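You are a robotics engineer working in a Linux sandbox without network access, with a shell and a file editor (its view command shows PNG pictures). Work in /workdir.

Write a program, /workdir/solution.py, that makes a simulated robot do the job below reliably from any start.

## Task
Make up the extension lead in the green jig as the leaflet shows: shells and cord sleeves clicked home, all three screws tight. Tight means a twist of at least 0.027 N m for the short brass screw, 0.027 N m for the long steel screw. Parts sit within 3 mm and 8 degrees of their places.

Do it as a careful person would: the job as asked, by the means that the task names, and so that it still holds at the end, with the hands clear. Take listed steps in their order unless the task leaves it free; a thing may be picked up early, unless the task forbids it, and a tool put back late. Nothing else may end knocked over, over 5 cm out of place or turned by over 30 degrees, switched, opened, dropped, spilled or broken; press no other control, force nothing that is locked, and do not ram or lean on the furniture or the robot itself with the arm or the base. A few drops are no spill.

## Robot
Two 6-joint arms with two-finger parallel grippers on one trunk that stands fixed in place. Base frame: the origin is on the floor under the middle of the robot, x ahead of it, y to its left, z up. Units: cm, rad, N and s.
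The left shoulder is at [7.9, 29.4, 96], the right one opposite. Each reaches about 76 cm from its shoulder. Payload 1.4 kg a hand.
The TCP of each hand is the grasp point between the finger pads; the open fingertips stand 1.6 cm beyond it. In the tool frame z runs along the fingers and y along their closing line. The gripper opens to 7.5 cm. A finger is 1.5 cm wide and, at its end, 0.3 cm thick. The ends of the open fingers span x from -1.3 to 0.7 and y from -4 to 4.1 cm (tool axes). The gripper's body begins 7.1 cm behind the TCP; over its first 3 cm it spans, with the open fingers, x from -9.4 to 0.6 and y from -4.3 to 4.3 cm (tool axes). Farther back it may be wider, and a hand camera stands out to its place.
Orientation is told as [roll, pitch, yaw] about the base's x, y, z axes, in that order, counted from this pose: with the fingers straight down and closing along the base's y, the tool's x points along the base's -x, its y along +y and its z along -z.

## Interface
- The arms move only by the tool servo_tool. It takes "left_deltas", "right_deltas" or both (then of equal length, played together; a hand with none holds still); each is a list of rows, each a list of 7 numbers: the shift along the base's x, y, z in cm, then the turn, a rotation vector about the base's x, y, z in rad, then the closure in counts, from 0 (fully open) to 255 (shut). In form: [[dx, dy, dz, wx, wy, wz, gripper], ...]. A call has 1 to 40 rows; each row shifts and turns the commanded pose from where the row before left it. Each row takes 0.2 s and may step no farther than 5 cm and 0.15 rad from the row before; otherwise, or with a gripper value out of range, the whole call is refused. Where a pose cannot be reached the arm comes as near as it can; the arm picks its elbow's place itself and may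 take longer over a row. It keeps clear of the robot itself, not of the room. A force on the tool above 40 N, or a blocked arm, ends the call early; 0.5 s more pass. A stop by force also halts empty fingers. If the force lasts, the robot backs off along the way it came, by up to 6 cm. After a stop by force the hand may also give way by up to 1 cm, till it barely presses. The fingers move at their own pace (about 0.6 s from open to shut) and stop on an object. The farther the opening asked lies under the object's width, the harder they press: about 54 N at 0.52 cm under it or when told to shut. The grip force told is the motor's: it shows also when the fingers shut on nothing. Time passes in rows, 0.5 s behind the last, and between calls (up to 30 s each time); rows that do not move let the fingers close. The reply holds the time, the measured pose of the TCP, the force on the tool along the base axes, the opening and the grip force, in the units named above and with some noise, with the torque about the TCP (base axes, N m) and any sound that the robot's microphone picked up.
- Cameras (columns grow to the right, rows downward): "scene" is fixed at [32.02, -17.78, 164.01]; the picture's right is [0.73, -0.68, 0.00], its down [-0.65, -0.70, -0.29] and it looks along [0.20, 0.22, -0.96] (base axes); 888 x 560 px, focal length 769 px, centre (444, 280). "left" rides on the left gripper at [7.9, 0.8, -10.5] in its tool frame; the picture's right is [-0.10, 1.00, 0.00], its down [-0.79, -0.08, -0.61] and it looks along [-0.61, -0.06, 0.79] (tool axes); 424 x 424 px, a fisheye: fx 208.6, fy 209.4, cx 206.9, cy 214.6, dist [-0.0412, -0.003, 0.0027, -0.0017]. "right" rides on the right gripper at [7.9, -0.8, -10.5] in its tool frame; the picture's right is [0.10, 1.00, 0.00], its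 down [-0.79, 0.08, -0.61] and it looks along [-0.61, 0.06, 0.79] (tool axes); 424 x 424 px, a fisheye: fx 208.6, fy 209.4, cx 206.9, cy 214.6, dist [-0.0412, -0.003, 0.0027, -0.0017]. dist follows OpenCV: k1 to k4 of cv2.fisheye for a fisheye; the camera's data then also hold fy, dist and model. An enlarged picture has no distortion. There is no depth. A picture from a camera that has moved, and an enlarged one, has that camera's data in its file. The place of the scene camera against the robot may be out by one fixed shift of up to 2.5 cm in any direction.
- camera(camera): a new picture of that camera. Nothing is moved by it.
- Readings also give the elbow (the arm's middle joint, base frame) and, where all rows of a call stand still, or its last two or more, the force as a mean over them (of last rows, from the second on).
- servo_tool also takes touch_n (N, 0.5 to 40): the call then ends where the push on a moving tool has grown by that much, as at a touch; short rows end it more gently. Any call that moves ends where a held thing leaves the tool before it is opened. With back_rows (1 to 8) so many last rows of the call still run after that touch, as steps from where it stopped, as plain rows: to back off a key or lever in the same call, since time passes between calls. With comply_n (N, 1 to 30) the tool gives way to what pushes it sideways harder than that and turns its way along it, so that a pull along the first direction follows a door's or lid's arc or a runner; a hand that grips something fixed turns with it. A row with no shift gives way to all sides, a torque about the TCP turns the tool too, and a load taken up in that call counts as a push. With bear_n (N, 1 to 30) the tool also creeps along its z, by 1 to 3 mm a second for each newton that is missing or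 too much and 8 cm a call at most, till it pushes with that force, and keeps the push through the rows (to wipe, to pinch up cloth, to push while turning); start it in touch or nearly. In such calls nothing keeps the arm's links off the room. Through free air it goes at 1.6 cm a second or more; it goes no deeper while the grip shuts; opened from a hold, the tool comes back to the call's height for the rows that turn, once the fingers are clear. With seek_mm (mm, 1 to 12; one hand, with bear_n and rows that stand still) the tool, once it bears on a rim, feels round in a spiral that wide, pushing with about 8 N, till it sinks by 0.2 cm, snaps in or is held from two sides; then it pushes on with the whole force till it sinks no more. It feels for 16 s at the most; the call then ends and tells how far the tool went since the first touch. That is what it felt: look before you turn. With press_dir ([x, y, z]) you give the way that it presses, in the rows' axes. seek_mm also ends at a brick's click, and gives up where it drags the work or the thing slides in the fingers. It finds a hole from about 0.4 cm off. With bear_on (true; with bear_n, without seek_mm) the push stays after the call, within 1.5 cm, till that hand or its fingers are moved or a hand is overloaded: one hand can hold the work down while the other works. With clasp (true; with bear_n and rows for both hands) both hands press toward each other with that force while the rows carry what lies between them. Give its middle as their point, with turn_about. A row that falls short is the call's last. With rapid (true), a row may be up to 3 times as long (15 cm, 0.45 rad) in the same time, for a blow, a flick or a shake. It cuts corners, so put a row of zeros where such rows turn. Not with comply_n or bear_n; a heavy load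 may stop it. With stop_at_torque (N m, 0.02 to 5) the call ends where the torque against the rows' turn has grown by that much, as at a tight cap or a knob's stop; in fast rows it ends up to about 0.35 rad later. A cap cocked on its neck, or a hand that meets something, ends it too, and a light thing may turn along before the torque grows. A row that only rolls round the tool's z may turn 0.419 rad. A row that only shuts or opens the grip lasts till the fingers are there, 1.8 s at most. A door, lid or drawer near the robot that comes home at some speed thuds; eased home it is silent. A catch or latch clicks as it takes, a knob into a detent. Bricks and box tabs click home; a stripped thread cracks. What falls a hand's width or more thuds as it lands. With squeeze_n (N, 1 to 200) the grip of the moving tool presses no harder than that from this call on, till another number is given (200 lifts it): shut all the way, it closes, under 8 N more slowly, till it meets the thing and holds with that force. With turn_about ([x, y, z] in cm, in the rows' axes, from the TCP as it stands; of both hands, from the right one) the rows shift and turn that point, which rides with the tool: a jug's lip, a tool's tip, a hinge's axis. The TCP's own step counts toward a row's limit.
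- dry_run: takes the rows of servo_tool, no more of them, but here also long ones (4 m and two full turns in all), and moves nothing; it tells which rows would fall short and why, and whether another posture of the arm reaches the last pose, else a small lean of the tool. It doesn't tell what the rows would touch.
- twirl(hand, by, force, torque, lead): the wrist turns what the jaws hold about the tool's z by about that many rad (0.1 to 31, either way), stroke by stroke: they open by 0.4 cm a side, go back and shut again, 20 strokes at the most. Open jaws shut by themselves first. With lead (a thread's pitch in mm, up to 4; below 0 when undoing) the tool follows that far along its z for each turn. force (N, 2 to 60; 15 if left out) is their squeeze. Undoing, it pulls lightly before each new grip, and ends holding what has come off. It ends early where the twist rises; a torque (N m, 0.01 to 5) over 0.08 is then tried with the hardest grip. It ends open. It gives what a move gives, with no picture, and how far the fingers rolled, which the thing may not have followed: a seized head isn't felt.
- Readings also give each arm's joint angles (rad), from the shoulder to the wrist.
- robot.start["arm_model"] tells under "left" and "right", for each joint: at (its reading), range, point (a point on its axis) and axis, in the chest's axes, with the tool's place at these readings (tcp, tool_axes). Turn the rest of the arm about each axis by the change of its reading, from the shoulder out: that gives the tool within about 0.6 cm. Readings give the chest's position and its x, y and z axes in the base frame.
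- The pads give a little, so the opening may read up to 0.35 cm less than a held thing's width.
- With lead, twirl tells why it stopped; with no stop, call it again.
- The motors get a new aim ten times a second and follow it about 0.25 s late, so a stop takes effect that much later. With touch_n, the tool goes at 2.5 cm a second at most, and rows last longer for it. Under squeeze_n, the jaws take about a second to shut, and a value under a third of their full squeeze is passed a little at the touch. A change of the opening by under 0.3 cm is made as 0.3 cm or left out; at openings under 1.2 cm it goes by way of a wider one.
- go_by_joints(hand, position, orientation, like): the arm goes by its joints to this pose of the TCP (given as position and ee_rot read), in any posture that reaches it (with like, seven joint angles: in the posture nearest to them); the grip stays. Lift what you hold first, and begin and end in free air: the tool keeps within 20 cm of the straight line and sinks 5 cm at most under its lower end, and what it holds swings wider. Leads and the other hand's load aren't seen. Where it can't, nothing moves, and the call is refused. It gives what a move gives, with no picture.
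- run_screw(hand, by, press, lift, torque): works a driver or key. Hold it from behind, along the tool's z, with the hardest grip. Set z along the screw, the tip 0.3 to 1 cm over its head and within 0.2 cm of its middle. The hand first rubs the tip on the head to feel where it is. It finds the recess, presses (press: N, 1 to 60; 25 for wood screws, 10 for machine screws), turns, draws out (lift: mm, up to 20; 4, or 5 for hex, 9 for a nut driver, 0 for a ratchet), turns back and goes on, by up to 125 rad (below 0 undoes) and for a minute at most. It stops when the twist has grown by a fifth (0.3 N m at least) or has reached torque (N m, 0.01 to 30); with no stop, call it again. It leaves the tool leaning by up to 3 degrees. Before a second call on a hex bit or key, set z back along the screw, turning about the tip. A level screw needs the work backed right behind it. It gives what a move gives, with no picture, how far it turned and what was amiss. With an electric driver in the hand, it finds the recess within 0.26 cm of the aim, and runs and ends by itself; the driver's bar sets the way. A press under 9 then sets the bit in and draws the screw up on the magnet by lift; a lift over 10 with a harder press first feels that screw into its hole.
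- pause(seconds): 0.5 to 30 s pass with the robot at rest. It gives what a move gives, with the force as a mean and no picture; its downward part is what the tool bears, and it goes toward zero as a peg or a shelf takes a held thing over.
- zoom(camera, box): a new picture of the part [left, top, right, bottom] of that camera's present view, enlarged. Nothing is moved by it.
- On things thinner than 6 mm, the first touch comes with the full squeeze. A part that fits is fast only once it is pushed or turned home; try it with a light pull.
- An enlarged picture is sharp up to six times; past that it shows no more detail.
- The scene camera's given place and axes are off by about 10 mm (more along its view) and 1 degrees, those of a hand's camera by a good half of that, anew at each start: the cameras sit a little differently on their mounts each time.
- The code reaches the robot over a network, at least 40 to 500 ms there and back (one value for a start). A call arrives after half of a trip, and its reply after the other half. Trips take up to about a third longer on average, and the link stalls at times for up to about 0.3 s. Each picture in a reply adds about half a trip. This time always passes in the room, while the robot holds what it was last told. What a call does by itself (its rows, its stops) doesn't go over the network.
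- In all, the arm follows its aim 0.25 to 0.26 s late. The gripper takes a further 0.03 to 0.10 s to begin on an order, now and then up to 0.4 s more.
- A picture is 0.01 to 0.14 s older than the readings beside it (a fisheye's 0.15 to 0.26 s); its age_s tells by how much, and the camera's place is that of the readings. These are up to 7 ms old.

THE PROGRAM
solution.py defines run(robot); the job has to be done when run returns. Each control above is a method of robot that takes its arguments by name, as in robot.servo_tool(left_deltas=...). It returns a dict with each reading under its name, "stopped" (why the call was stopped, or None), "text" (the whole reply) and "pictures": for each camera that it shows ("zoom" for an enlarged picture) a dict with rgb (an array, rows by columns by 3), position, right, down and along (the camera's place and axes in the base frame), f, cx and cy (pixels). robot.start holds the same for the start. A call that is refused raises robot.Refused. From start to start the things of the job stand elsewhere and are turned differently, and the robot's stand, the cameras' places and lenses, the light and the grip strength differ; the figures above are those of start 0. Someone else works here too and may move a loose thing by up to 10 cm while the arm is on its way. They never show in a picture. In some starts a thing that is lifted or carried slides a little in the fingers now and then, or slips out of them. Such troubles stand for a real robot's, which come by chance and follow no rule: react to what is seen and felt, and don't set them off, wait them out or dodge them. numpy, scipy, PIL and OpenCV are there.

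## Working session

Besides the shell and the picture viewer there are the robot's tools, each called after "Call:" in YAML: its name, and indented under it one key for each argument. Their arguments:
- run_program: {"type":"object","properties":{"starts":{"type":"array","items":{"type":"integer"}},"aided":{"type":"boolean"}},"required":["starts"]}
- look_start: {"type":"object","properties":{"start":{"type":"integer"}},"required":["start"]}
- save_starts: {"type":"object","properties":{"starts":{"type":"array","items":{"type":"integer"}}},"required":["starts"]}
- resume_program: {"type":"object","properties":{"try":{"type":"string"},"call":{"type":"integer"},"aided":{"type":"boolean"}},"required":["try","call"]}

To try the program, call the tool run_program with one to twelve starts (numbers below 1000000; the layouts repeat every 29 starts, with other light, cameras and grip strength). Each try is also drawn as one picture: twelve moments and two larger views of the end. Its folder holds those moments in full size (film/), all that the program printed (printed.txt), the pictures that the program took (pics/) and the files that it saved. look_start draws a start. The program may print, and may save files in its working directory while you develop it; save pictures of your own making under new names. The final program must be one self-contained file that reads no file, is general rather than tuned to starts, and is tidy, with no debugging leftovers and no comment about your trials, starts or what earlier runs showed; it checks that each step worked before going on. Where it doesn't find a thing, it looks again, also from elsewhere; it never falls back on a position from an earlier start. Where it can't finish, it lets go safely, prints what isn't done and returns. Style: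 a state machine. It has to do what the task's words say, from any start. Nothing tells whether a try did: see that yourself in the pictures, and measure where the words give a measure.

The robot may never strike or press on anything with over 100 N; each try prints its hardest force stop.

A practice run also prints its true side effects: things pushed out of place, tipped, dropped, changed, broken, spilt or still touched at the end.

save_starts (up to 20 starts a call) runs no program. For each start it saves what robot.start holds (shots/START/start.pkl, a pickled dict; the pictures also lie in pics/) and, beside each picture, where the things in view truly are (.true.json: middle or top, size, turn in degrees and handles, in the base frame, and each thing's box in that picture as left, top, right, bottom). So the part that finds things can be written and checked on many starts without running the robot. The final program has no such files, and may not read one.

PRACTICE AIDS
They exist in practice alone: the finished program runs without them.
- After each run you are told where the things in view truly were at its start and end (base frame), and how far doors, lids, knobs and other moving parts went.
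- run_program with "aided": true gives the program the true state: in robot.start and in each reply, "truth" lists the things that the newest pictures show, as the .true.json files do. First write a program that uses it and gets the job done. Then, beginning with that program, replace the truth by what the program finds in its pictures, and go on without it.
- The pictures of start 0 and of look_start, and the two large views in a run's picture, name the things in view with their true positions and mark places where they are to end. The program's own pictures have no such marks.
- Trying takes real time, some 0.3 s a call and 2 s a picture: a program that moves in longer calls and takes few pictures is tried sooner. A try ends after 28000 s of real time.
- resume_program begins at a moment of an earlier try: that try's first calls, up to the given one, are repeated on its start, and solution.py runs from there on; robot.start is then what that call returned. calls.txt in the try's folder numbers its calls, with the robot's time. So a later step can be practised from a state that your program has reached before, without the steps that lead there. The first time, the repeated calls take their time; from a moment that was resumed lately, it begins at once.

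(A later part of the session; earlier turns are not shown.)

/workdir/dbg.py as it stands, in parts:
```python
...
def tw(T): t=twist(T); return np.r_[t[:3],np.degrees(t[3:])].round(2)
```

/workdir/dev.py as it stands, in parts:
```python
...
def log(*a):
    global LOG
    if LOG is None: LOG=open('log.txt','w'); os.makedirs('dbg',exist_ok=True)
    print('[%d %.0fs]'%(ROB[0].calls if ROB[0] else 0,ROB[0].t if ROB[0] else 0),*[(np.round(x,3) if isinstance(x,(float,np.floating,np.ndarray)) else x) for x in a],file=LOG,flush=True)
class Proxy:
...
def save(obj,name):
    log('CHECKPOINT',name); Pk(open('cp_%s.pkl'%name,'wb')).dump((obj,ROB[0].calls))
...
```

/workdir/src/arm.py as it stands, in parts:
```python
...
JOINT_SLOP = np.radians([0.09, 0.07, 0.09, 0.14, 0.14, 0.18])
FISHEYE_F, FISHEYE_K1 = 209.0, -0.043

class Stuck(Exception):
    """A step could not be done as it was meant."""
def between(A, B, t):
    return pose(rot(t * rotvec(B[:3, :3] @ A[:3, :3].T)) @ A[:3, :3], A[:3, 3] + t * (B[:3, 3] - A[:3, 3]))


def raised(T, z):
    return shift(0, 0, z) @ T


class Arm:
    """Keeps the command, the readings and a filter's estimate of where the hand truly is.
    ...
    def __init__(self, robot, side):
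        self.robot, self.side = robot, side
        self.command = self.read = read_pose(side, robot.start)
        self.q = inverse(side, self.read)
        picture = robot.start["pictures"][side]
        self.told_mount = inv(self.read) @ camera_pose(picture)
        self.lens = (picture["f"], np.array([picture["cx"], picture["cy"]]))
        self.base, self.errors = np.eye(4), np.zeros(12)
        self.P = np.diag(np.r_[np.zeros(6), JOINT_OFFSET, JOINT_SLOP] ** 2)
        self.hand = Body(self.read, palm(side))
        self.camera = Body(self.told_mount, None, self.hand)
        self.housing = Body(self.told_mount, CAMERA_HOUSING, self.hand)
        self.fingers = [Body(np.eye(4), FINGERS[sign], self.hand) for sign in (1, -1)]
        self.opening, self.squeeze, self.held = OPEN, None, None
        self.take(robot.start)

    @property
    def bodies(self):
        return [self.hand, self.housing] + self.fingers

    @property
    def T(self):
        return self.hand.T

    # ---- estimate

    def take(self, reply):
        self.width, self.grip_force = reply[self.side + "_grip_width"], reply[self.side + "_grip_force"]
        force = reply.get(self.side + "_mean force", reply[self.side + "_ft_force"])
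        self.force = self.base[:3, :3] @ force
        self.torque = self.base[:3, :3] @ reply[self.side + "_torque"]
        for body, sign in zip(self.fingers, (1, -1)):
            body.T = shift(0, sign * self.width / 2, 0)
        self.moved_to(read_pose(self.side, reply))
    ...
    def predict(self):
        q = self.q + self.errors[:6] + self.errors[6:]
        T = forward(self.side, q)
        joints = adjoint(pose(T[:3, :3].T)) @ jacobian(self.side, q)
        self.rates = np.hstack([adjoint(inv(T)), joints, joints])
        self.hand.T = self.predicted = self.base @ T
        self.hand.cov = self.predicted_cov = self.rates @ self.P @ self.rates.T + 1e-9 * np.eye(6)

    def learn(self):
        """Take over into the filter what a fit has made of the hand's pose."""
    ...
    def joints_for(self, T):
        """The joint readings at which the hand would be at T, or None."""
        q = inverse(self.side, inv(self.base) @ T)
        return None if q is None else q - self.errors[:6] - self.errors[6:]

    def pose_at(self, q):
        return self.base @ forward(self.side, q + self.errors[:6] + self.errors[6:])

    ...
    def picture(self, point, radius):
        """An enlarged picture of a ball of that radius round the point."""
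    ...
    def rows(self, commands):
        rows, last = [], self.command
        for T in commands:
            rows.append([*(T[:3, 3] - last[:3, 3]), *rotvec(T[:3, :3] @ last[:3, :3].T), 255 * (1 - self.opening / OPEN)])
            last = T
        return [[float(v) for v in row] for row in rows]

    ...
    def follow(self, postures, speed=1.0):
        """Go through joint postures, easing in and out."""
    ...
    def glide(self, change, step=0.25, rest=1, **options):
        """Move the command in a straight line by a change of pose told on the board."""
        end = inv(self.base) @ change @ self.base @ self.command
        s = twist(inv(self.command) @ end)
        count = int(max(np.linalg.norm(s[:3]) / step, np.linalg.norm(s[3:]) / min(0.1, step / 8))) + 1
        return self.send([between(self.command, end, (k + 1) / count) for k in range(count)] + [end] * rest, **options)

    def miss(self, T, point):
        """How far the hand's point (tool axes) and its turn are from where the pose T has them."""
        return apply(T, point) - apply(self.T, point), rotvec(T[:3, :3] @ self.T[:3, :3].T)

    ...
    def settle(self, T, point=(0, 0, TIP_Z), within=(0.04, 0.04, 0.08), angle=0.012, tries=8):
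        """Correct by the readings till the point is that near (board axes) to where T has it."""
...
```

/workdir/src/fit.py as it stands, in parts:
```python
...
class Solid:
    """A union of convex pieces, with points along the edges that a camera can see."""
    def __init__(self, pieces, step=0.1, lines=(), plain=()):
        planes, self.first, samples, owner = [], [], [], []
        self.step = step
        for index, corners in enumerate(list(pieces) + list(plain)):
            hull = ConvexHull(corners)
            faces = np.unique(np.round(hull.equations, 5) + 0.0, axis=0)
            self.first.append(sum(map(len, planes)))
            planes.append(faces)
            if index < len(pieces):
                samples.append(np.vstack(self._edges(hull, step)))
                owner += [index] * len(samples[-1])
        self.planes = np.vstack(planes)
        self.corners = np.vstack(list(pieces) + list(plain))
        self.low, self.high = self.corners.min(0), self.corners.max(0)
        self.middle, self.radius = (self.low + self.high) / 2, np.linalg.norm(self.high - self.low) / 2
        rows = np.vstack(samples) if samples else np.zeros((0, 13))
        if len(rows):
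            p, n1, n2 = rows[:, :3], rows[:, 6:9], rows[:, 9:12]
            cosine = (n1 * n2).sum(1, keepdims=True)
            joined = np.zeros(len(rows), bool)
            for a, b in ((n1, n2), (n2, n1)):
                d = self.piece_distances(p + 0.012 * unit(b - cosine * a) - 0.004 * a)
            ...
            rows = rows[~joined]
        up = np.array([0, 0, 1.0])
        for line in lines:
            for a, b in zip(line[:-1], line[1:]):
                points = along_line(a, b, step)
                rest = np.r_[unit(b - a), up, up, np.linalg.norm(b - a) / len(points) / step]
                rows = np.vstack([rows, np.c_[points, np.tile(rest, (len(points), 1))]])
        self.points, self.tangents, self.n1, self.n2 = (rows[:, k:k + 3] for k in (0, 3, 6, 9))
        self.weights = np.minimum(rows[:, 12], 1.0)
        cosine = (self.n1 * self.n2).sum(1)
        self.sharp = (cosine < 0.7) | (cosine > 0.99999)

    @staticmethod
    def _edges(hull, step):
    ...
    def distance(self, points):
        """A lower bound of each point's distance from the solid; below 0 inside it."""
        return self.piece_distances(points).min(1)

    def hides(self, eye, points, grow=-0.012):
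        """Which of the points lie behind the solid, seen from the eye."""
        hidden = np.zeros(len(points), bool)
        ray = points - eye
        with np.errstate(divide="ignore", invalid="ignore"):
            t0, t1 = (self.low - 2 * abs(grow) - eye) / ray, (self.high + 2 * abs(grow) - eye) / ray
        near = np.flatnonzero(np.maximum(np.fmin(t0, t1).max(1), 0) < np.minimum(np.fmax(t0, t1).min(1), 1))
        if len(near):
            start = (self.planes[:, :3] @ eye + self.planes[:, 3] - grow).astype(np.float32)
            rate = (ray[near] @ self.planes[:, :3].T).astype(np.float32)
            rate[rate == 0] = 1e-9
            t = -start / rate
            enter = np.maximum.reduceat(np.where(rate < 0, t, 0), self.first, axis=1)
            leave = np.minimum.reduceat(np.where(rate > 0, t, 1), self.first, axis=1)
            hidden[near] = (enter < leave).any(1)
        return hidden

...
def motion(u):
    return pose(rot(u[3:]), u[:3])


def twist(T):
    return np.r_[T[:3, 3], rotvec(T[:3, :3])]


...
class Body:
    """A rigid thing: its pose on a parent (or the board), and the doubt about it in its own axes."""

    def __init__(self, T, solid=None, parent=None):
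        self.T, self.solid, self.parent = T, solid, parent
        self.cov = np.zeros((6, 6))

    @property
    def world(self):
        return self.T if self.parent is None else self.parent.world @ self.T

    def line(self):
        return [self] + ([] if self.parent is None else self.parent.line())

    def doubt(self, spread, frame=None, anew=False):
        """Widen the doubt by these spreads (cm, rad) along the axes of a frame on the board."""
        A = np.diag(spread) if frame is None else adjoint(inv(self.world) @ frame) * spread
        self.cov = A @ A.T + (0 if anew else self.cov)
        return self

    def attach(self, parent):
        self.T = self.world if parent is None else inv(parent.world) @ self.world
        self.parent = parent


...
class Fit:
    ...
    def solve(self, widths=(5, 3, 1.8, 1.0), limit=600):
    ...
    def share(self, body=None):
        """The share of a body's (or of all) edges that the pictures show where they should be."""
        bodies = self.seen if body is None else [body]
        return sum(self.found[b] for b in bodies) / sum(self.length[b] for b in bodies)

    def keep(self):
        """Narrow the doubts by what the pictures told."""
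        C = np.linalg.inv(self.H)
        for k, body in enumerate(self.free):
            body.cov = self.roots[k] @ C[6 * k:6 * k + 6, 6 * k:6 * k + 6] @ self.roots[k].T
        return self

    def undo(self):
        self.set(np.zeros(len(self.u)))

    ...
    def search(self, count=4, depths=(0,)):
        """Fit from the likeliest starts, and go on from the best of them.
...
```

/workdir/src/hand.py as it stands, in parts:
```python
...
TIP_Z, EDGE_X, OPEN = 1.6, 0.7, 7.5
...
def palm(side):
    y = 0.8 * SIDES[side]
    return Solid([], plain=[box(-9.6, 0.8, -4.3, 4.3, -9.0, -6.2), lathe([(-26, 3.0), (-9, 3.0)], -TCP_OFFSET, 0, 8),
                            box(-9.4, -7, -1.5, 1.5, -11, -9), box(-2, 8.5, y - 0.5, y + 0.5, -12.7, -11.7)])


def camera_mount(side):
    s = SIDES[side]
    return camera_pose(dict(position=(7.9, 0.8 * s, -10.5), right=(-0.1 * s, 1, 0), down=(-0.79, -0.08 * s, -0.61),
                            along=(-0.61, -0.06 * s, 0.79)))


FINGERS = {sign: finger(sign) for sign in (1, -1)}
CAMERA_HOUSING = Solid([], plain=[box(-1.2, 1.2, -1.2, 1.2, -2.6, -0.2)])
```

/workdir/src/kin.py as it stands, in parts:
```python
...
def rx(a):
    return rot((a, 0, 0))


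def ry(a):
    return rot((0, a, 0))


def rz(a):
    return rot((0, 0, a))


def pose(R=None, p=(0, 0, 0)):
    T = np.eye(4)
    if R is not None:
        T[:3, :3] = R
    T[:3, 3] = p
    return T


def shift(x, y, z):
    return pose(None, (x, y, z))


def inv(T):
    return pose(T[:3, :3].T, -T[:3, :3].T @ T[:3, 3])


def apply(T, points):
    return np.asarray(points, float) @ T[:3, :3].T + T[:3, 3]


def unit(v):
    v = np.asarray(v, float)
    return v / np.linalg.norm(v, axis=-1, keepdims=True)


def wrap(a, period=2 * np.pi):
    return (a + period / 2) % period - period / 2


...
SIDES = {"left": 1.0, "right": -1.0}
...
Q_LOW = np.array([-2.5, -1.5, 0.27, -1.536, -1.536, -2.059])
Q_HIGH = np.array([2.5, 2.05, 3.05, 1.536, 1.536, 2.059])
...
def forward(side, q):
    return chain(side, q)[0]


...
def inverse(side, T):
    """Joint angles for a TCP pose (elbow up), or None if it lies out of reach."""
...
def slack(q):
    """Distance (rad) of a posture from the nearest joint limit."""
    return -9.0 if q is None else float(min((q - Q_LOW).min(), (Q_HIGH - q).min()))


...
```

View /workdir/pics/a.png

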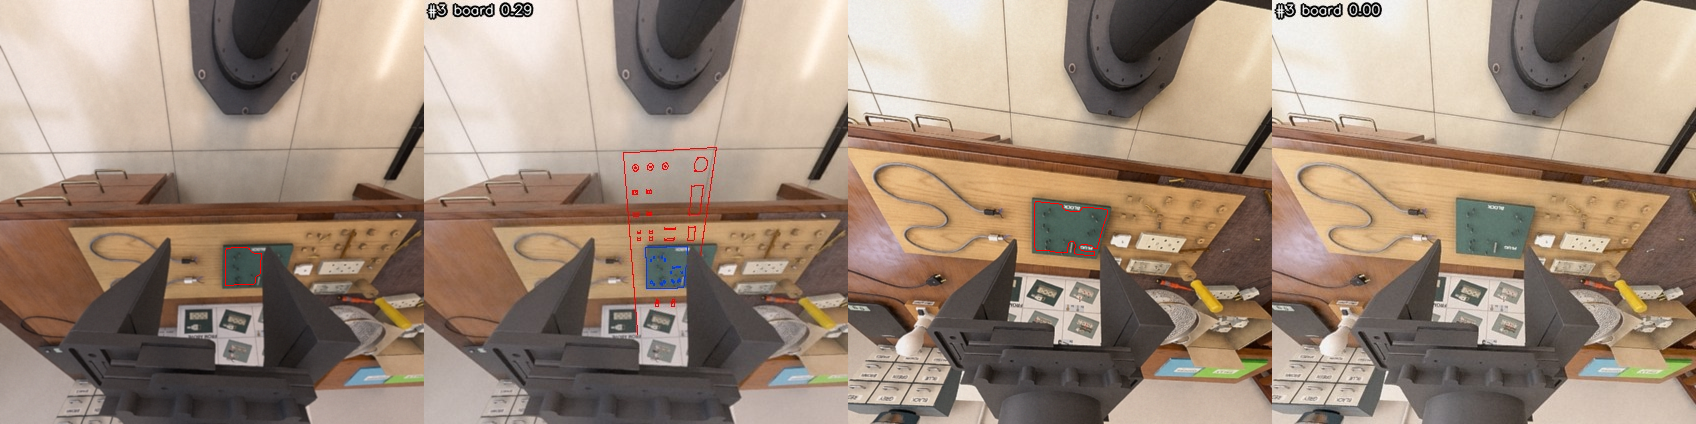

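```bash
cd /workdir; python3 - <<'E'
import re
s=open('src/fit.py').read()
s=s.replace('''        planes, self.first, samples, owner = [], [], [], []
''','''        planes, self.first, samples, owner, coarse = [], [], [], [], []
''').replace('''                owner += [index] * len(samples[-1])
''','''                owner += [index] * len(samples[-1])
            else:
                coarse.append(np.vstack(self._edges(hull, 1.2))[:, :3])
''').replace('''        self.weights = np.minimum(rows[:, 12], 1.0)
''','''        self.weights = np.minimum(rows[:, 12], 1.0)
        outline = np.vstack([self.corners, self.points] + coarse)
        self.outline = outline[np.unique(np.round(outline / 0.14), axis=0, return_index=True)[1]]
''').replace('''    def hides(self, eye''','''    def nearest(self, points, reach):
        """The least distance of any of the points from the solid, if it is under the reach."""
        points = points[((points > self.low - reach) & (points < self.high + reach)).all(1)]
        return min(reach, self.distance(points).min()) if len(points) else reach

    def hides(self, eye''').replace('''    def attach(self, parent):''','''    @property
    def middle(self):
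        return apply(self.world, self.solid.middle)

    def attach(self, parent):''')
open('src/fit.py','w').write(s)
s=open('src/arm.py').read()
s=s.replace("self.housing = Body(self.told_mount, CAMERA_HOUSING, self.hand)","self.housing = Body(np.eye(4), CAMERA_HOUSING, self.camera)")
open('src/arm.py','w').write(s)
E
cat > study.py <<'E'
from dbg import *
def base_of(J): return inv(pose(rz(-np.pi/2),(J[0],J[1],73)))
def need(J,p,across,pitches,drag=(0,0)):
    out=[]
    for side in SIDES:
        best=None
        for roll in np.radians(np.arange(0,41,2)):
            for flip in (1,-1):
                y=flip*np.array(across,float); z=np.array([0,0,-1.]); R0=np.c_[np.cross(y,z),y,z]
                for pit in np.radians(pitches):
                  for sr in (1,-1):
                    R=R0@rx(sr*roll)@ry(pit)
                    ok=True
                    for h in (0,2):
                        T=pose(R,np.array(p)+(drag[0],drag[1],h)-R[:,2]*1.4)
                        q=inverse(side,inv(base_of(J))@T)
                        ok&=q is not None and slack(q)>.04 and q[2]>.45
                    if ok and (best is None or abs(pit)<abs(best[1])): best=(roll,pit)
            if best: break
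        out.append('%s%2d/%3d'%(side[0],*np.round(np.degrees(best))) if best else side[0]+'  --  ')
    return ' '.join(out)
P=np.arange(-35,36,7)
print('roll/pitch:  creamL          whiteL          whiteU          block           plug            plug(drag)      wsleeve')
for Jx in (43.8,48.8,53.8):
    for Jy in (-17,-12,-7,-2,3):
        J=(Jx,Jy); print(J,'|'.join([need(J,p,(0,1,0),P) for p in ((-20.5,7.2,1),(-11.5,7,1),(-11.5,.8,1),(0,-2.6,1.8),(1.6,3.2,1.8))]+[need(J,(1.6,3.2,1.8),(0,1,0),P,(0,-4.2)),need(J,(16,3.2,1),(0,1,0),P)]))
E
python3 study.py
```

```text
roll/pitch:  creamL          whiteL          whiteU          block           plug            plug(drag)      wsleeve
(43.8, -17) l 0/ -7 r 0/-28|l 0/-28 r 0/  0|l 0/-14 r 0/  0|l 0/-28 r 0/  0|l 8/-35 r 0/  0|l 0/-35 r 0/  0|l  --   r 0/  0
(43.8, -12) l 0/  0 r 0/-35|l 0/-21 r 0/ 14|l 0/  0 r 0/  0|l 0/-21 r 0/  0|l 0/-35 r 0/  0|l 0/-28 r 0/  0|l  --   r 0/  0
(43.8, -7) l 0/  0 r 8/-35|l 0/  0 r 0/-28|l 0/  0 r 0/ -7|l 0/ -7 r 0/  0|l 0/-21 r 0/  0|l 0/-14 r 0/  0|l22/-35 r 0/  0
(43.8, -2) l 0/  0 r18/-35|l 0/  0 r 0/-35|l 0/  0 r 0/-21|l 0/  0 r 0/  0|l 0/-14 r 0/  0|l 0/  0 r 0/  0|l 6/-35 r 0/  0
(43.8, 3) l 0/  0 r34/-35|l 0/  0 r 8/-35|l 0/  0 r 0/-28|l 0/  0 r 0/  0|l 0/  0 r 0/ -7|l 0/  0 r 0/  0|l 0/-35 r 0/  0
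(48.8, -17) l 0/ 14 r 0/ 28|l 6/-35 r 0/  7|l 0/-28 r 0/  0|l 2/-35 r 0/  0|l22/-35 r 0/  0|l10/-35 r 0/  0|l  --   r 0/  0
(48.8, -12) l 0/  0 r10/-35|l 0/ 21 r 0/ 21|l 0/-14 r 0/-14|l 0/-28 r 0/  0|l10/-35 r 0/  0|l 0/-35 r 0/  0|l  --   r 0/  0
(48.8, -7) l 0/  0 r20/-35|l 0/  7 r 4/-35|l 0/  0 r 0/-21|l 0/-21 r 0/  0|l 2/-35 r 0/  0|l 0/-28 r 0/  0|l36/-35 r 0/  0
(48.8, -2) l 0/  0 r32/-35|l 0/  0 r12/-35|l 0/  0 r 0/-35|l 0/ -7 r 0/  0|l 0/-28 r 0/  0|l 0/-14 r 0/  0|l20/-35 r 0/  0
(48.8, 3) l 0/  0 r  --  |l 0/  0 r22/-35|l 0/  0 r 6/-35|l 0/  0 r 0/ -7|l 0/ 14 r 0/-21|l 0/ -7 r 0/-14|l 8/-35 r 0/  0
(53.8, -17) l 8/ 28 r12/ 35|l14/ 35 r 6/ 28|l 4/-35 r 0/  0|l16/-35 r 0/  0|l36/-35 r 0/  0|l24/-35 r 0/  0|l  --   r 0/  0
(53.8, -12) l 6/ 21 r24/ 35|l 8/ 35 r 8/ 35|l 0/ 14 r 0/ 14|l 4/-35 r 0/  0|l22/-35 r 0/  0|l12/-35 r 0/  0|l  --   r 0/  0
(53.8, -7) l 6/ 14 r34/-35|l 6/ 28 r12/ 35|l 0/  0 r 2/-35|l 0/-35 r 0/  0|l14/-35 r 0/  7|l 4/-35 r 0/  0|l  --   r 0/  0
(53.8, -2) l 4/-35 r  --  |l 4/ 35 r24/-35|l 0/  0 r 8/-35|l 0/-21 r 0/  7|l 0/ 35 r 0/ 21|l 0/-35 r 0/  0|l34/-35 r 0/  0
(53.8, 3) l 6/  0 r  --  |l 4/ 21 r36/-35|l 0/  0 r18/-35|l 0/  7 r 0/-28|l 0/ 21 r 0/ 28|l 0/  7 r 0/ 21|l22/-35 r 0/  0
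```

```bash
cd /workdir; cat > src/grips.py <<'E'
from arm import *

# ---------------------------------------------------------------- ways to hold each part

FINGER_OUTLINE = np.array([(EDGE_X, -1.0), (EDGE_X, 1.46), (0.54, TIP_Z), (-0.45, TIP_Z), (-0.95, 1.08)])
PITCHES = np.radians([0, -12, 12, -24, 24, -34, 34])


class Grip:
    """The hand's pose on a part, the part's width there, and how awkward the grip is."""

    def __init__(self, T, width, cost=0.0):
        self.T, self.width, self.cost = T, width, cost


def pad_point(pitch, depth):
    """The middle of the finger's pad (tool axes) at that height over the finger's lowest corner."""
    down, side = np.array([-np.sin(pitch), np.cos(pitch)]), np.array([np.cos(pitch), np.sin(pitch)])
    rim = np.vstack([np.linspace(a, b, 40) for a, b in zip(FINGER_OUTLINE[:-1], FINGER_OUTLINE[1:])])
    level = (rim @ down).max() - depth
    under = rim[rim @ down >= level] @ side
    x, z = level * down + (under.min() + under.max()) / 2 * side
    return np.array([x, 0, z])


def pinches(middles, half, across, downs, depth, cost=0.0, pitches=PITCHES, rolls=(0,)):
    """Grips on a block-shaped place of a part; the fingers reach that deep past the face they come in by."""
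    axes = {"x": np.eye(3)[0], "y": np.eye(3)[1], "z": np.eye(3)[2]}
    width = 2 * np.dot(half, axes[across])
    for middle, name, flip, roll, pitch in product(middles, downs.split(), (1, -1), np.radians(rolls), pitches):
        y, z = flip * axes[across], axes[name[1]] * (1 if name[0] == "+" else -1)
        reach = max(depth, 0.3 + width / 2 * abs(np.sin(roll))) if roll else depth
        point = middle + z * (0.55 * reach - abs(np.dot(half, z)))
        R = np.c_[np.cross(y, z), y, z] @ rx(roll) @ ry(pitch)
        yield Grip(pose(R, point - R @ pad_point(pitch, 0.45 * reach)), width, cost + 1.5 * (pitch - 0.1) ** 2 + 9 * abs(roll))


def shell_grips(xs, half, depth):
    middles = [(x, 0, half[2]) for x in xs]
    return [*pinches(middles, half, "y", "-z", depth, rolls=(0, -4, 4, -8, 8, -13, 13)), *pinches(middles, half, "y", "+z", depth, 0.5),
            *pinches(middles, half, "z", "-y +y", 0.9, 0.5)]


def screw_grips():
    return list(pinches([(0, 0, -0.15)], (0.27, 0.27, 0.13), "y", "-x", 0.46, 0, np.radians([0, -12, 12, -24, 24, 33, -33, -41, -48])))


def prong_grips():
    pin, block = [(-0.35, 0, 0.15), (-0.6, 0, 0.15)], [(1.0, 0, 0.0)]
    return [*pinches(pin, (0.6, 0.2, 0.2), "y", "-z +z", 0.34), *pinches(block, (0.35, 0.25, 0.35), "y", "-z +z", 0.52, 0.3),
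            *pinches(block, (0.35, 0.25, 0.35), "z", "-y +y", 0.38, 0.3)]


def rail_grips():
    clips, half = [(x, 0, 0.0) for x in (0, -2.8, 2.8)], (0.4, 0.21, 0.555)
    grips = [*pinches(clips, half, "y", "-z +z", 0.4), *pinches(clips, half, "z", "-y +y", 0.33)]
    for grip in grips:
        grip.cost += 0.15 * abs(grip.T[0, 3])
    return grips


def sleeve_grips():
    half = (0.6, 0.44, 0.45)
    return [*pinches([(0.9, 0, 0), (1.25, 0, 0)], half, "y", "-z", 0.62), *pinches([(1.25, 0, 0)], half, "y", "+z", 0.62, 0.5),
            *pinches([(1.25, 0, 0)], half, "z", "-y +y", 0.62, 0.5)]


GRIPS = {
    "cream lower shell": shell_grips((0, -2, 2), (0.6, 1.83, 0.45), 0.62),
    "cream upper shell": shell_grips((0, -2, 2), (0.6, 1.85, 0.565), 0.75),
    "white lower shell": shell_grips((-0.55, -0.25), (0.6, 1.37, 0.34), 0.48),
    "white upper shell": shell_grips((-0.55, -0.25), (0.6, 1.37, 0.34), 0.5),
    "black sleeve": sleeve_grips(), "white sleeve": sleeve_grips(), "prong": prong_grips(), "rail": rail_grips(),
    "steel screw": screw_grips(), "brass screw": screw_grips(),
}
E
sed -i 's/^import numpy as np\nfrom scipy.spatial.transform/X/; 1s/.*/from itertools import product\n\nimport numpy as np/' src/kin.py
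cat > src/cell.py <<'E'
from grips import *

# ---------------------------------------------------------------- the work place as the robot knows it

HOMES = {
    "cream lower shell": shift(-20.5, 7.2, 0.6), "white lower shell": shift(-11.5, 7.0, 0.6),
    "white upper shell": shift(-11.5, 0.8, 0.6), "black sleeve": shift(14.8, -2.6, 1.05),
    "white sleeve": shift(14.8, 3.2, 1.05), "screwdriver": shift(*DRIVER_STAND[:2], 0.0),
}
ROOM = Solid([], plain=[box(-70, 60, -30, 12.5, -8, TABLE_Z), box(-70, 60, 12.5, 40, -8, 11)])
ROOM.outline = ROOM.outline[np.abs(ROOM.outline[:, 1] - 12.5) < 0.01]
UP = np.array([0, 0, 1.0])


class Part(Body):
    def __init__(self, kind, T):
        super().__init__(T, SOLIDS[kind])
        self.kind = kind


def gap(movers, things, reach=0.5):
    """The least distance, up to the reach, between solids at given poses and the things."""
    least = reach
    for thing in things:
        back, B = inv(thing.world), thing.solid
        for T, A in movers:
            T = back @ T
            middle = apply(T, A.middle)
            if np.linalg.norm(middle - np.clip(middle, B.low, B.high)) < A.radius + least:
                least = B.nearest(apply(T, A.outline), least)
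                least = A.nearest(apply(inv(T), B.outline), least)
                if least < 0:
                    return least
    return least


def jig_guess(shot):
    """The pose that the jig has if it is the largest green patch, level and facing the robot; or None."""
    r, g, b = np.moveaxis(shot.image, 2, 0)
    mask = ((g > 1.12 * r + 2) & (g > 0.88 * b) & (g < 170)).astype(np.uint8)
    mask = cv2.morphologyEx(mask, cv2.MORPH_OPEN, np.ones((5, 5), np.uint8))
    outlines = cv2.findContours(mask, cv2.RETR_EXTERNAL, cv2.CHAIN_APPROX_NONE)[0]
    if not outlines:
        return None
    rays, eye = shot.rays(max(outlines, key=cv2.contourArea)[:, 0]), shot.camera.world[:3, 3]
    if len(rays) < 80 or rays[:, 2].max() > -0.05:
        return None
    middle, (a, b), angle = cv2.minAreaRect((100 * rays[:, :2] / -rays[:, 2:]).astype(np.float32))
    drop = 100 * (15.0 + 12.4) / (a + b)
    yaw = wrap(np.radians(angle + (90 if a < b else 0)) + np.pi / 2, np.pi) - np.pi / 2
    return pose(rz(yaw), np.r_[eye[:2] + np.array(middle) * drop / 100, eye[2] - drop - JIG_TOP])


class Cell:
    """The arms and all known bodies; every pose is told in the board's frame."""

    def __init__(self, robot):
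        self.robot = robot
        self.arms = {side: Arm(robot, side) for side in SIDES}
        self.board, self.jig = Part("board", np.eye(4)), Part("jig", np.eye(4))
        self.room = Body(np.eye(4), ROOM)
        self.parts = []

    def other(self, arm):
        return self.arms["left" if arm.side == "right" else "right"]

    @property
    def things(self):
        return [self.board, self.jig] + self.parts

    @property
    def screens(self):
        return self.things + [body for arm in self.arms.values() for body in arm.bodies]

    def obstacles(self, *but):
        """All that stands or lies about, but these."""
        carried = [arm.held for arm in self.arms.values()]
        return [b for b in self.things + [self.room] if b not in but and b not in carried]

    def note(self, *what):
        """A hook for following the program's work."""

    # ---- looking

    def calibrate_camera(self, arm):
        """Find the camera's true place on the hand from its view of the fingers at three openings."""
        views = []
        for opening in (4.0, 1.2, OPEN):
            arm.grip(opening)
            shot = arm.picture(apply(arm.T, (0, 0, 0.3)), 3.0 + opening / 4)
            fingers = [Body(f.T, f.solid, arm.hand) for f in arm.fingers]
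            views.append((shot, fingers, fingers))
        arm.camera.T = arm.told_mount
        arm.camera.doubt((0.4, 0.4, 0.8, 0.009, 0.009, 0.009), anew=True)
        fit = Fit(views, [arm.camera]).search(6, depths=(-1.3, 0, 1.3)).keep()
        self.note("camera", arm, fit)
        return fit.share() > 0.48

    def find_board(self, arm):
        """Find the jig and the board from where the arm is, and place both arms' bases by them."""
        guess = jig_guess(arm.picture(apply(arm.camera.world, (0, -8, 20)), 20))
        if guess is None:
            return False
        shot, seen, held = arm.picture(apply(guess, (-6, 0, 0)), 22), [self.board, self.jig], arm.T
        arm.hand.T = inv(guess) @ held
        arm.hand.doubt((1.0, 1.0, 1.5, 0.05, 0.05, 0.05), np.eye(4), anew=True)
        arm.hand.doubt((0, 0, 2.0, 0, 0, 0), arm.camera.world)
        fit = Fit([(shot, seen, seen + arm.bodies)], [arm.hand]).search(9, depths=(-1, 0, 1))
        self.note("board", arm, fit)
        base = arm.T @ inv(held) @ arm.base
        found = fit.share() > 0.42 and base[2, 2] > 0.985
        if found:
            upright = rz(np.arctan2(base[1, 0], base[0, 0]))
            for each in self.arms.values():
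                each.base = pose(upright, -upright @ inv(base)[:3, 3])
                each.P[:6, :6] = np.diag([1.5, 1.5, 1.5, 0.008, 0.008, 0.04]) ** 2
        for each in self.arms.values():
            each.predict()
        return found

    def look(self, arm, point, radius, free=(), search=False):
        """Take a picture; place the hand, and the free bodies, by it. Returns the fit, or None if it fails."""
        return self.place_by([(arm, arm.picture(point, radius))], free, search)

    def place_by(self, shots, free=(), search=False):
        arms = list(dict.fromkeys(arm for arm, _ in shots))
        seen = [b for b in self.things if b in free or np.trace(b.cov) < 0.02]
        fit = Fit([(shot, seen, self.screens) for _, shot in shots], [arm.hand for arm in arms] + list(free))
        fit = fit.search(4) if search else fit.solve((6, 4, 2.5, 1.6, 1.0))
        if fit.share() < 0.4 and not search:
            fit.undo()
            fit.search(4)
        self.note("look", arms[0], fit)
        if fit.share() < 0.35:
            fit.undo()
            return None
        fit.keep()
        for arm in arms:
            arm.learn()
        return fit

    # ---- moving about

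    def lifted(self, arm, q, height):
        """A posture with the hand that much higher, drawn in toward the shoulder where it must be."""
        T = raised(forward(arm.side, q), height)
        inward = -rz(q[0])[:, 0]
        for pull in np.arange(0, 12, 0.5):
            higher = inverse(arm.side, shift(*pull * inward) @ T)
            if higher is not None and higher[2] > min(q[2], 0.5):
                return np.clip(higher, Q_LOW + 0.01, Q_HIGH - 0.01)
        return q

    def travel(self, arm, q):
        """Take the arm to a posture, over whatever stands between."""
        other = self.other(arm)
        things = self.obstacles() + other.bodies + [other.held] * (other.held is not None)

        def room(posture):
            return gap(arm.solids(arm.pose_at(posture), loaded=True), things, 1.5)

        def clear(path):
            for a, b in zip(path[:-1], path[1:]):
                count = int(np.abs(b - a) @ (45, 45, 30, 24, 17, 9) / 1.5) + 1
                for posture in np.linspace(a, b, count + 1)[1:]:
                    tip = arm.pose_at(posture)[:3, 3]
                    need = min(1.5, *(free + 0.35 * np.linalg.norm(tip - end) for free, end in ends))
                    if room(posture) < need - 0.15:
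                        return False
            return True

        ends = [(room(posture), arm.pose_at(posture)[:3, 3]) for posture in (arm.q, q)]
        low = min(end[2] for _, end in ends)
        for height in (0, 2, 4.5, 8, 13, 18):
            vias = [self.lifted(arm, posture, low + height - end[2]) if low + height > end[2] else posture
                    for posture, (_, end) in zip((arm.q, q), ends)]
            if clear([arm.q] + vias + [q]):
                break
        self.note("travel", arm.side, height, q)
        if arm.follow(vias + [q]):
            raise Stuck("the %s arm was stopped on its way" % arm.side)

    def park(self, arm):
        if np.abs(arm.q - PARKED).max() > 0.1:
            self.travel(arm, PARKED)

    def go(self, arm, T):
        """Take the hand to a pose, with the other arm out of the way."""
        q = arm.joints_for(T)
        if slack(q) < 0:
            raise Stuck("out of the %s arm's reach" % arm.side)
        self.park(self.other(arm))
        self.travel(arm, q)
E
python3 - <<'E'
s=open('/workdir/src/arm.py').read()
s=s.replace('''FISHEYE_F,''','''PARKED = np.array([0.0, 0.0, 1.9, 1.0, 0.0, 0.0])
FISHEYE_F,''',1).replace('''    # ---- estimate
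''','''    def solids(self, T, opening=None, loaded=False):
        """The hand's solids, and with it its load's, each with its pose if the hand is at T."""
        half = (self.width if opening is None else opening) / 2
        found = [(T @ shift(0, sign * half, 0), FINGERS[sign]) for sign in (1, -1)]
        found += [(T, self.hand.solid), (T @ self.camera.T, CAMERA_HOUSING)]
        return found + ([(T @ self.held.T, self.held.solid)] if loaded and self.held is not None else [])

    # ---- estimate
''')
open('/workdir/src/arm.py','w').write(s)
E
python3 - <<'E'
import sys; sys.path.insert(0,'/workdir')
from dbg import *
from cell import *
for q in ([0,0,1.9,1.0,0,0],[0,-.1,1.8,1.3,0,0],[.4,.2,1.7,.7,0,0],[.45,.3,1.7,.6,0,0]):
    T=forward('right',np.array(q)); print(T[:3,3],T[:3,2],(T@camera_mount('right'))[:3,3],(T@camera_mount('right'))[:3,2])
print({k:len(v) for k,v in GRIPS.items()},{k:len(v.outline) for k,v in SOLIDS.items()},len(FINGERS[1].outline),len(palm('left').outline),len(ROOM.outline))
for p in (0,20,34,-20,-34,-48): print(p,pad_point(np.radians(p),.2))
E
```

```text
[ 34.602 -30.     95.768] [ 0.239  0.    -0.971] [ 24.42  -30.8   104.073] [ 0.78   0.06  -0.623]
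[ 29.469 -30.    100.646] [ 0.141  0.    -0.99 ] [ 20.166 -30.8   109.926] [ 0.714  0.06  -0.698]
[ 43.753 -14.038  96.767] [ 0.475  0.201 -0.857] [ 32.844 -19.519 101.692] [ 0.832  0.417 -0.365]
[ 44.896 -11.211  93.618] [ 0.464  0.224 -0.857] [ 34.274 -17.23   98.542] [ 0.81   0.458 -0.365]
{'cream lower shell': 420, 'cream upper shell': 420, 'white lower shell': 280, 'white upper shell': 280, 'black sleeve': 70, 'white sleeve': 70, 'prong': 112, 'rail': 168, 'steel screw': 18, 'brass screw': 18} {'jig': 2911, 'board': 4891, 'cream lower shell': 1108, 'cream upper shell': 710, 'white lower shell': 580, 'white upper shell': 248, 'black sleeve': 267, 'white sleeve': 339, 'prong': 197, 'rail': 501, 'steel screw': 138, 'brass screw': 114, 'screwdriver': 1668} 392 324 370
0 [0.029 0.    1.4  ]
20 [-0.311  0.     1.438]
34 [-0.508  0.     1.319]
-20 [0.327 0.    1.465]
-34 [0.437 0.    1.428]
-48 [0.492 0.    1.392]
```

```bash
cd /workdir; python3 - <<'E'
s=open('src/cell.py').read()
s+='''
    def vantage(self, arm, point, distance, unlike=()):
        """The cost and pose of a hand that sees the point from that far, and from other sides than these rays."""
        aim = unit(arm.camera.T[:3, :3] @ (0, -0.32, 1))
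        options = []
        for heading, tilt in product(np.radians(np.arange(0, 360, 20)), np.radians([8, 20, 32, 44, 56])):
            R = rz(heading) @ ry(-np.arctan2(-aim[0], aim[2]) - tilt + 2 * np.arctan2(-aim[0], aim[2])) @ DOWN
            ray = R @ aim
            T = pose(R, point - distance * ray - R @ arm.camera.T[:3, 3])
            q = arm.joints_for(T)
            if slack(q) > 0.08 and q[2] > 0.45:
                like = sum(np.exp((ray @ seen - 1) / 0.12) for seen in unlike)
                options.append((tilt ** 2 + 3 * like + 0.08 * np.abs(q - arm.q).sum(), T))
        for cost, T in sorted(options, key=lambda option: option[0]):
            eye = (T @ arm.camera.T)[:3, 3]
            tall = [part for part in self.parts if part.kind == "screwdriver" and np.linalg.norm(part.middle - point) > 1]
            hidden = any(b.solid.hides(apply(inv(b.world), eye), apply(inv(b.world), [point]), 0.8)[0] for b in tall)
            if not hidden and gap(arm.solids(T, loaded=True), self.obstacles(), 1.5) >= 1.5:
                return cost, T
        return np.inf, None
'''
open('src/cell.py','w').write(s)
E
cat > src/handling.py <<'E'
from cell import *

# ---------------------------------------------------------------- taking parts up and putting them down

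HOVER = 2.2


class Lost(Stuck):
    """A part is not where it was thought to be."""


class Hold:
    """An arm with a grip on a part at some pose: the hand's pose there, the opening to come and go with, the cost."""

    def __init__(self, arm, grip, T, opening, cost):
        self.arm, self.grip, self.T, self.opening, self.cost = arm, grip, T, opening, cost


def way_out(T):
    """Upward, but along the faces of the fingers."""
    return unit(UP - T[2, 1] * T[:3, 1])


def backed(T, distance):
    return shift(*distance * way_out(T)) @ T


def strain(arm, *poses):
    """A cost for coming near the arm's limits at these poses; infinite beyond them."""
    cost = 0.0
    for T in poses:
        q = arm.joints_for(T)
        if slack(q) < 0.04 or q[2] < 0.42:
            return np.inf
        cost = max(cost, max(0, 0.75 - q[2]) + 3 * max(0, 0.12 - slack(q)))
    return cost


class Handling(Cell):
    def hold(self, arm, part, P, grip, drops=(0,)):
        """The Hold for this grip on the part if it were at P (or so little above it), or None."""
        if grip.T[:3, 2] @ P[2, :3] > -0.4 or strain(arm, P @ grip.T, raised(P @ grip.T, HOVER)) == np.inf:
            return None
        things = self.obstacles(part)
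        for drop in drops:
            T = raised(P @ grip.T, drop)
            if gap(arm.solids(T, grip.width), things, 0.1) < 0.05:
                continue
            beside = things + [Body(raised(P, drop), part.solid)]
            rooms = [(min(gap(arm.solids(backed(T, h), grip.width + 2 * margin), beside, 0.3) for h in (0, 0.8, 1.7)), margin)
                     for margin in (0.55, 0.35, 0.22)]
            room, margin = max(rooms, key=lambda r: r[0] + 0.15 * r[1])
            if room > 0.04:
                cost = strain(arm, T, raised(T, HOVER)) + 4 * max(0, 0.2 - room) + (0.55 - margin) + 1.5 * drop
                return Hold(arm, grip, T, grip.width + 2 * margin, cost)
        return None

    def sight(self, arm, part, radius=None, also=()):
        """Look at a part that should be about where it is known to be, and place it better."""
        before = part.T, part.cov
        for search in (False, True):
            fit = self.look(arm, part.middle, radius or part.solid.radius + 1.5, [part, *also], search)
            if fit is not None and fit.share(part) > 0.42:
                return fit
            part.T, part.cov = before
            part.doubt((0.4, 0.4, 0.05, 0.03, 0.03, 0.15), pose(None, part.middle))
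        raise Lost("the %s is not where it was" % part.kind)

    def pick(self, part, hold, squeeze=25):
        arm, grip = hold.arm, hold.grip
        arm.grip(hold.opening)
        self.go(arm, backed(part.world @ grip.T, HOVER))
        arm.settle(backed(part.world @ grip.T, HOVER - 0.4), within=(0.25, 0.25, 0.3), angle=0.03)
        part.doubt((0.06, 0.06, 0.02, 0.01, 0.01, 0.02), pose(None, part.middle))
        self.sight(arm, part)
        arm.settle(backed(part.world @ grip.T, 0.8), within=(0.1, 0.1, 0.15), angle=0.02)
        self.sight(arm, part)
        arm.settle(part.world @ grip.T, within=(0.07, 0.07, 0.05), angle=0.02)
        off = twist(inv(part.world @ grip.T) @ arm.T)
        arm.grip(0, squeeze)
        self.note("shut", off, arm.width, grip.width, arm.grip_force)
        if not -0.4 < arm.width - grip.width < 0.2:
            arm.grip(hold.opening)
            arm.glide(shift(*HOVER * way_out(arm.T)))
            raise Lost("the fingers missed the %s" % part.kind)
        part.parent, part.T, arm.held = arm.hand, inv(grip.T @ motion(off * (1, 0, 1, 0.5, 1, 0))), part
        part.doubt((0.07, 0.03, 0.07, 0.03, 0.03, 0.015), arm.T @ shift(0, 0, TIP_Z), anew=True)
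        arm.glide(shift(0, 0, HOVER + 0.4), step=0.4)
        self.sight(arm, part)

    def let_go(self, arm, opening, onto=None):
        part, arm.held = arm.held, None
        part.attach(onto)
        arm.grip(opening)
        arm.glide(shift(*(HOVER + 0.4) * way_out(arm.T)), step=0.4)
        part.doubt((0.1, 0.1, 0.15, 0.04, 0.04, 0.04), pose(None, part.middle), anew=True)

    def put(self, hold, onto, seat, mouth):
        """Lower the held part onto its seat on another body; it begins to enter at the mouth's height above it."""
        arm = hold.arm
        part, drop = arm.held, hold.T[2, 3] - (onto.world @ seat @ hold.grip.T)[2, 3]

        def aim(height):
            return raised(onto.world @ seat, height) @ inv(part.T)

        def point():
            return apply(part.T, part.solid.middle)

        self.go(arm, aim(mouth + 1.2))
        arm.settle(aim(mouth + 0.7), point(), within=(0.25, 0.25, 0.25), angle=0.03)
        self.sight(arm, part, also=[onto])
        arm.settle(aim(mouth + 0.2), point(), within=(0.06, 0.06, 0.1))
        self.sight(arm, part, also=[onto])
        arm.settle(aim(mouth + 0.1), point(), within=(0.05, 0.05, 0.15))
        arm.settle(aim(drop + 0.05), point(), within=(0.1, 0.1, 0.07), angle=0.03, tries=3)
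        self.note("put", arm.miss(aim(drop), point()), arm.force)
        self.let_go(arm, hold.opening, onto)
        self.sight(arm, part, also=[onto])
        self.note("seat", part.kind, twist(inv(seat) @ part.T))
E
python3 - <<'E'
s=open('/workdir/dev.py').read()
s=s.replace("from cell import *","from handling import *")
open('/workdir/dev.py','w').write(s)
s=open('/workdir/src/cell.py').read()
s=s.replace("ry(-np.arctan2(-aim[0], aim[2]) - tilt + 2 * np.arctan2(-aim[0], aim[2]))","ry(np.arctan2(-aim[0], aim[2]) - tilt)")
open('/workdir/src/cell.py','w').write(s)
E
cat > solution.py <<'E'
import sys; sys.path.insert(0,'/workdir')
from dev import *
def startup(cell):
    for arm in cell.arms.values():
        cell.calibrate_camera(arm); log(arm.side,'mount',tw(inv(arm.told_mount)@arm.camera.T))
    L,R=cell.arms['left'],cell.arms['right']
    L.follow([PARKED]); R.follow([np.array([.4,.2,1.7,.92,0,0])])
    ok=cell.find_board(R); log(ok,tw(inv(R.base)))
    for arm,pts in ((R,[(0,0,0),(12,0,0),(-12,-3,0),(0,0,0)]),(L,[(-14,-3,0),(-26,-3,0),(-4,-3,0),(-20,-4,0)])):
        rays=[]
        for k,p in enumerate(pts):
            p=np.array(p,float); c,T=cell.vantage(arm,p,26 if k==0 else 21,rays); cell.go(arm,T); rays.append(unit(p-arm.camera.world[:3,3]))
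            cell.look(arm,p,13 if k==0 else 9,search=k<2); log(tw(inv(arm.base)),np.degrees(arm.errors[:6]))
def run(robot):
    cell=Handling(Proxy(robot)); startup(cell); save(cell,'start')
E
```

```text
(no output)
```

Call:
run_program:
  starts: [0,3]

```text
start 0: the program ran to its end; ended at 74 s after 33 calls; force stops 0; side effects: none; picture: runs/017_start0/film.png
truly, at the start (base frame, cm): brass prong middle [51.5, 6.3, 73.3], turned 98.0 degrees; brass contact rail middle [49.3, 27.2, 72.2], turned 156.0 degrees; brass prong middle [46.6, 7.3, 73.3], turned 139.0 degrees; brass contact rail middle [48.4, 12.8, 73.5], turned 2.0 degrees; white lower shell middle [60.8, 4.5, 74.0], turned -90.0 degrees; cream lower shell middle [61.0, 13.5, 74.0], turned -90.0 degrees; white upper shell middle [54.6, 4.5, 74.0], turned -90.0 degrees; cream upper shell middle [54.3, 13.5, 73.6], turned -90.0 degrees; white cord sleeve middle [57.0, -21.1, 74.0], turned -90.0 degrees; black cord sleeve middle [51.2, -21.6, 74.0], turned -90.0 degrees; long steel screw middle [55.1, 21.5, 73.2], turned 63.0 degrees; long steel screw middle [42.3, 21.3, 72.2], turned 157.0 degrees; yellow flat screwdriver middle [60.1, 21.8, 79.7], turned -90.0 degrees; green jig middle [53.8, -7.0, 74.4], turned -90.0 degrees; lead work board middle [53.8, -10.0, 74.6], turned -90.0 degrees; short grey cord middle [53.8, -34.6, 73.3]
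truly, at the end (base frame, cm): brass prong middle [51.5, 6.3, 73.3], turned 98.0 degrees; brass contact rail middle [49.3, 27.2, 72.2], turned 156.0 degrees; brass prong middle [46.6, 7.3, 73.3], turned 139.0 degrees; brass contact rail middle [48.4, 12.8, 73.5], turned 2.0 degrees; white lower shell middle [60.8, 4.5, 74.0], turned -90.0 degrees; cream lower shell middle [61.0, 13.5, 74.0], turned -90.0 degrees; white upper shell middle [54.6, 4.5, 74.0], turned -90.0 degrees; cream upper shell middle [54.3, 13.5, 73.6], turned -90.0 degrees; white cord sleeve middle [57.0, -21.1, 74.0], turned -90.0 degrees; black cord sleeve middle [51.2, -21.6, 74.0], turned -90.0 degrees; short brass screw middle [53.0, 20.8, 73.2], turned -4.0 degrees; long steel screw middle [55.1, 21.5, 73.2], turned 63.0 degrees; long steel screw middle [42.3, 21.3, 72.2], turned 157.0 degrees; green jig middle [53.8, -7.0, 74.4], turned -90.0 degrees; yellow flat screwdriver middle [60.1, 21.8, 79.7], turned -90.0 degrees; lead work board middle [53.8, -10.0, 74.6], turned -90.0 degrees

start 3: the program ran to its end; ended at 73 s after 33 calls; force stops 0; side effects: none; picture: runs/017_start3/film.png
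truly, at the start (base frame, cm): brass prong middle [37.3, -1.7, 73.3], turned 66.0 degrees; brass contact rail middle [34.1, 21.4, 72.5], turned 55.0 degrees; brass prong middle [32.1, 1.3, 72.2], turned 105.0 degrees; brass contact rail middle [45.5, 12.0, 73.5], turned -78.0 degrees; white lower shell middle [50.8, -5.5, 74.0], turned -90.0 degrees; cream lower shell middle [51.0, 3.5, 74.0], turned -90.0 degrees; white upper shell middle [44.6, -5.5, 74.0], turned -90.0 degrees; cream upper shell middle [44.3, 3.5, 73.6], turned -90.0 degrees; white cord sleeve middle [47.0, -31.1, 74.0], turned -90.0 degrees; black cord sleeve middle [41.2, -31.6, 74.0], turned -90.0 degrees; long steel screw middle [40.4, 1.7, 73.2], turned -164.0 degrees; green jig middle [43.8, -17.0, 74.4], turned -90.0 degrees; lead work board middle [43.8, -20.0, 74.6], turned -90.0 degrees; yellow flat screwdriver middle [50.1, 11.8, 79.7], turned -90.0 degrees; short grey cord middle [43.8, -44.6, 73.3]; extension lead leaflet middle [67.5, -20.8, 84.4], turned -90.0 degrees
truly, at the end (base frame, cm): brass prong middle [37.3, -1.7, 73.3], turned 66.0 degrees; brass contact rail middle [34.1, 21.4, 72.5], turned 55.0 degrees; brass prong middle [32.1, 1.3, 72.2], turned 105.0 degrees; brass contact rail middle [45.5, 12.0, 73.5], turned -78.0 degrees; white lower shell middle [50.8, -5.5, 74.0], turned -90.0 degrees; cream lower shell middle [51.0, 3.5, 74.0], turned -90.0 degrees; white upper shell middle [44.6, -5.5, 74.0], turned -90.0 degrees; cream upper shell middle [44.3, 3.5, 73.6], turned -90.0 degrees; white cord sleeve middle [47.0, -31.1, 74.0], turned -90.0 degrees; black cord sleeve middle [41.2, -31.6, 74.0], turned -90.0 degrees; short brass screw middle [41.8,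 25.4, 72.2], turned 83.0 degrees; long steel screw middle [40.4, 1.7, 73.2], turned -164.0 degrees; long steel screw middle [45.3, 20.7, 72.2], turned 121.0 degrees; green jig middle [43.8, -17.0, 74.4], turned -90.0 degrees; yellow flat screwdriver middle [50.1, 11.8, 79.7], turned -90.0 degrees; lead work board middle [43.8, -20.0, 74.6], turned -90.0 degrees
```

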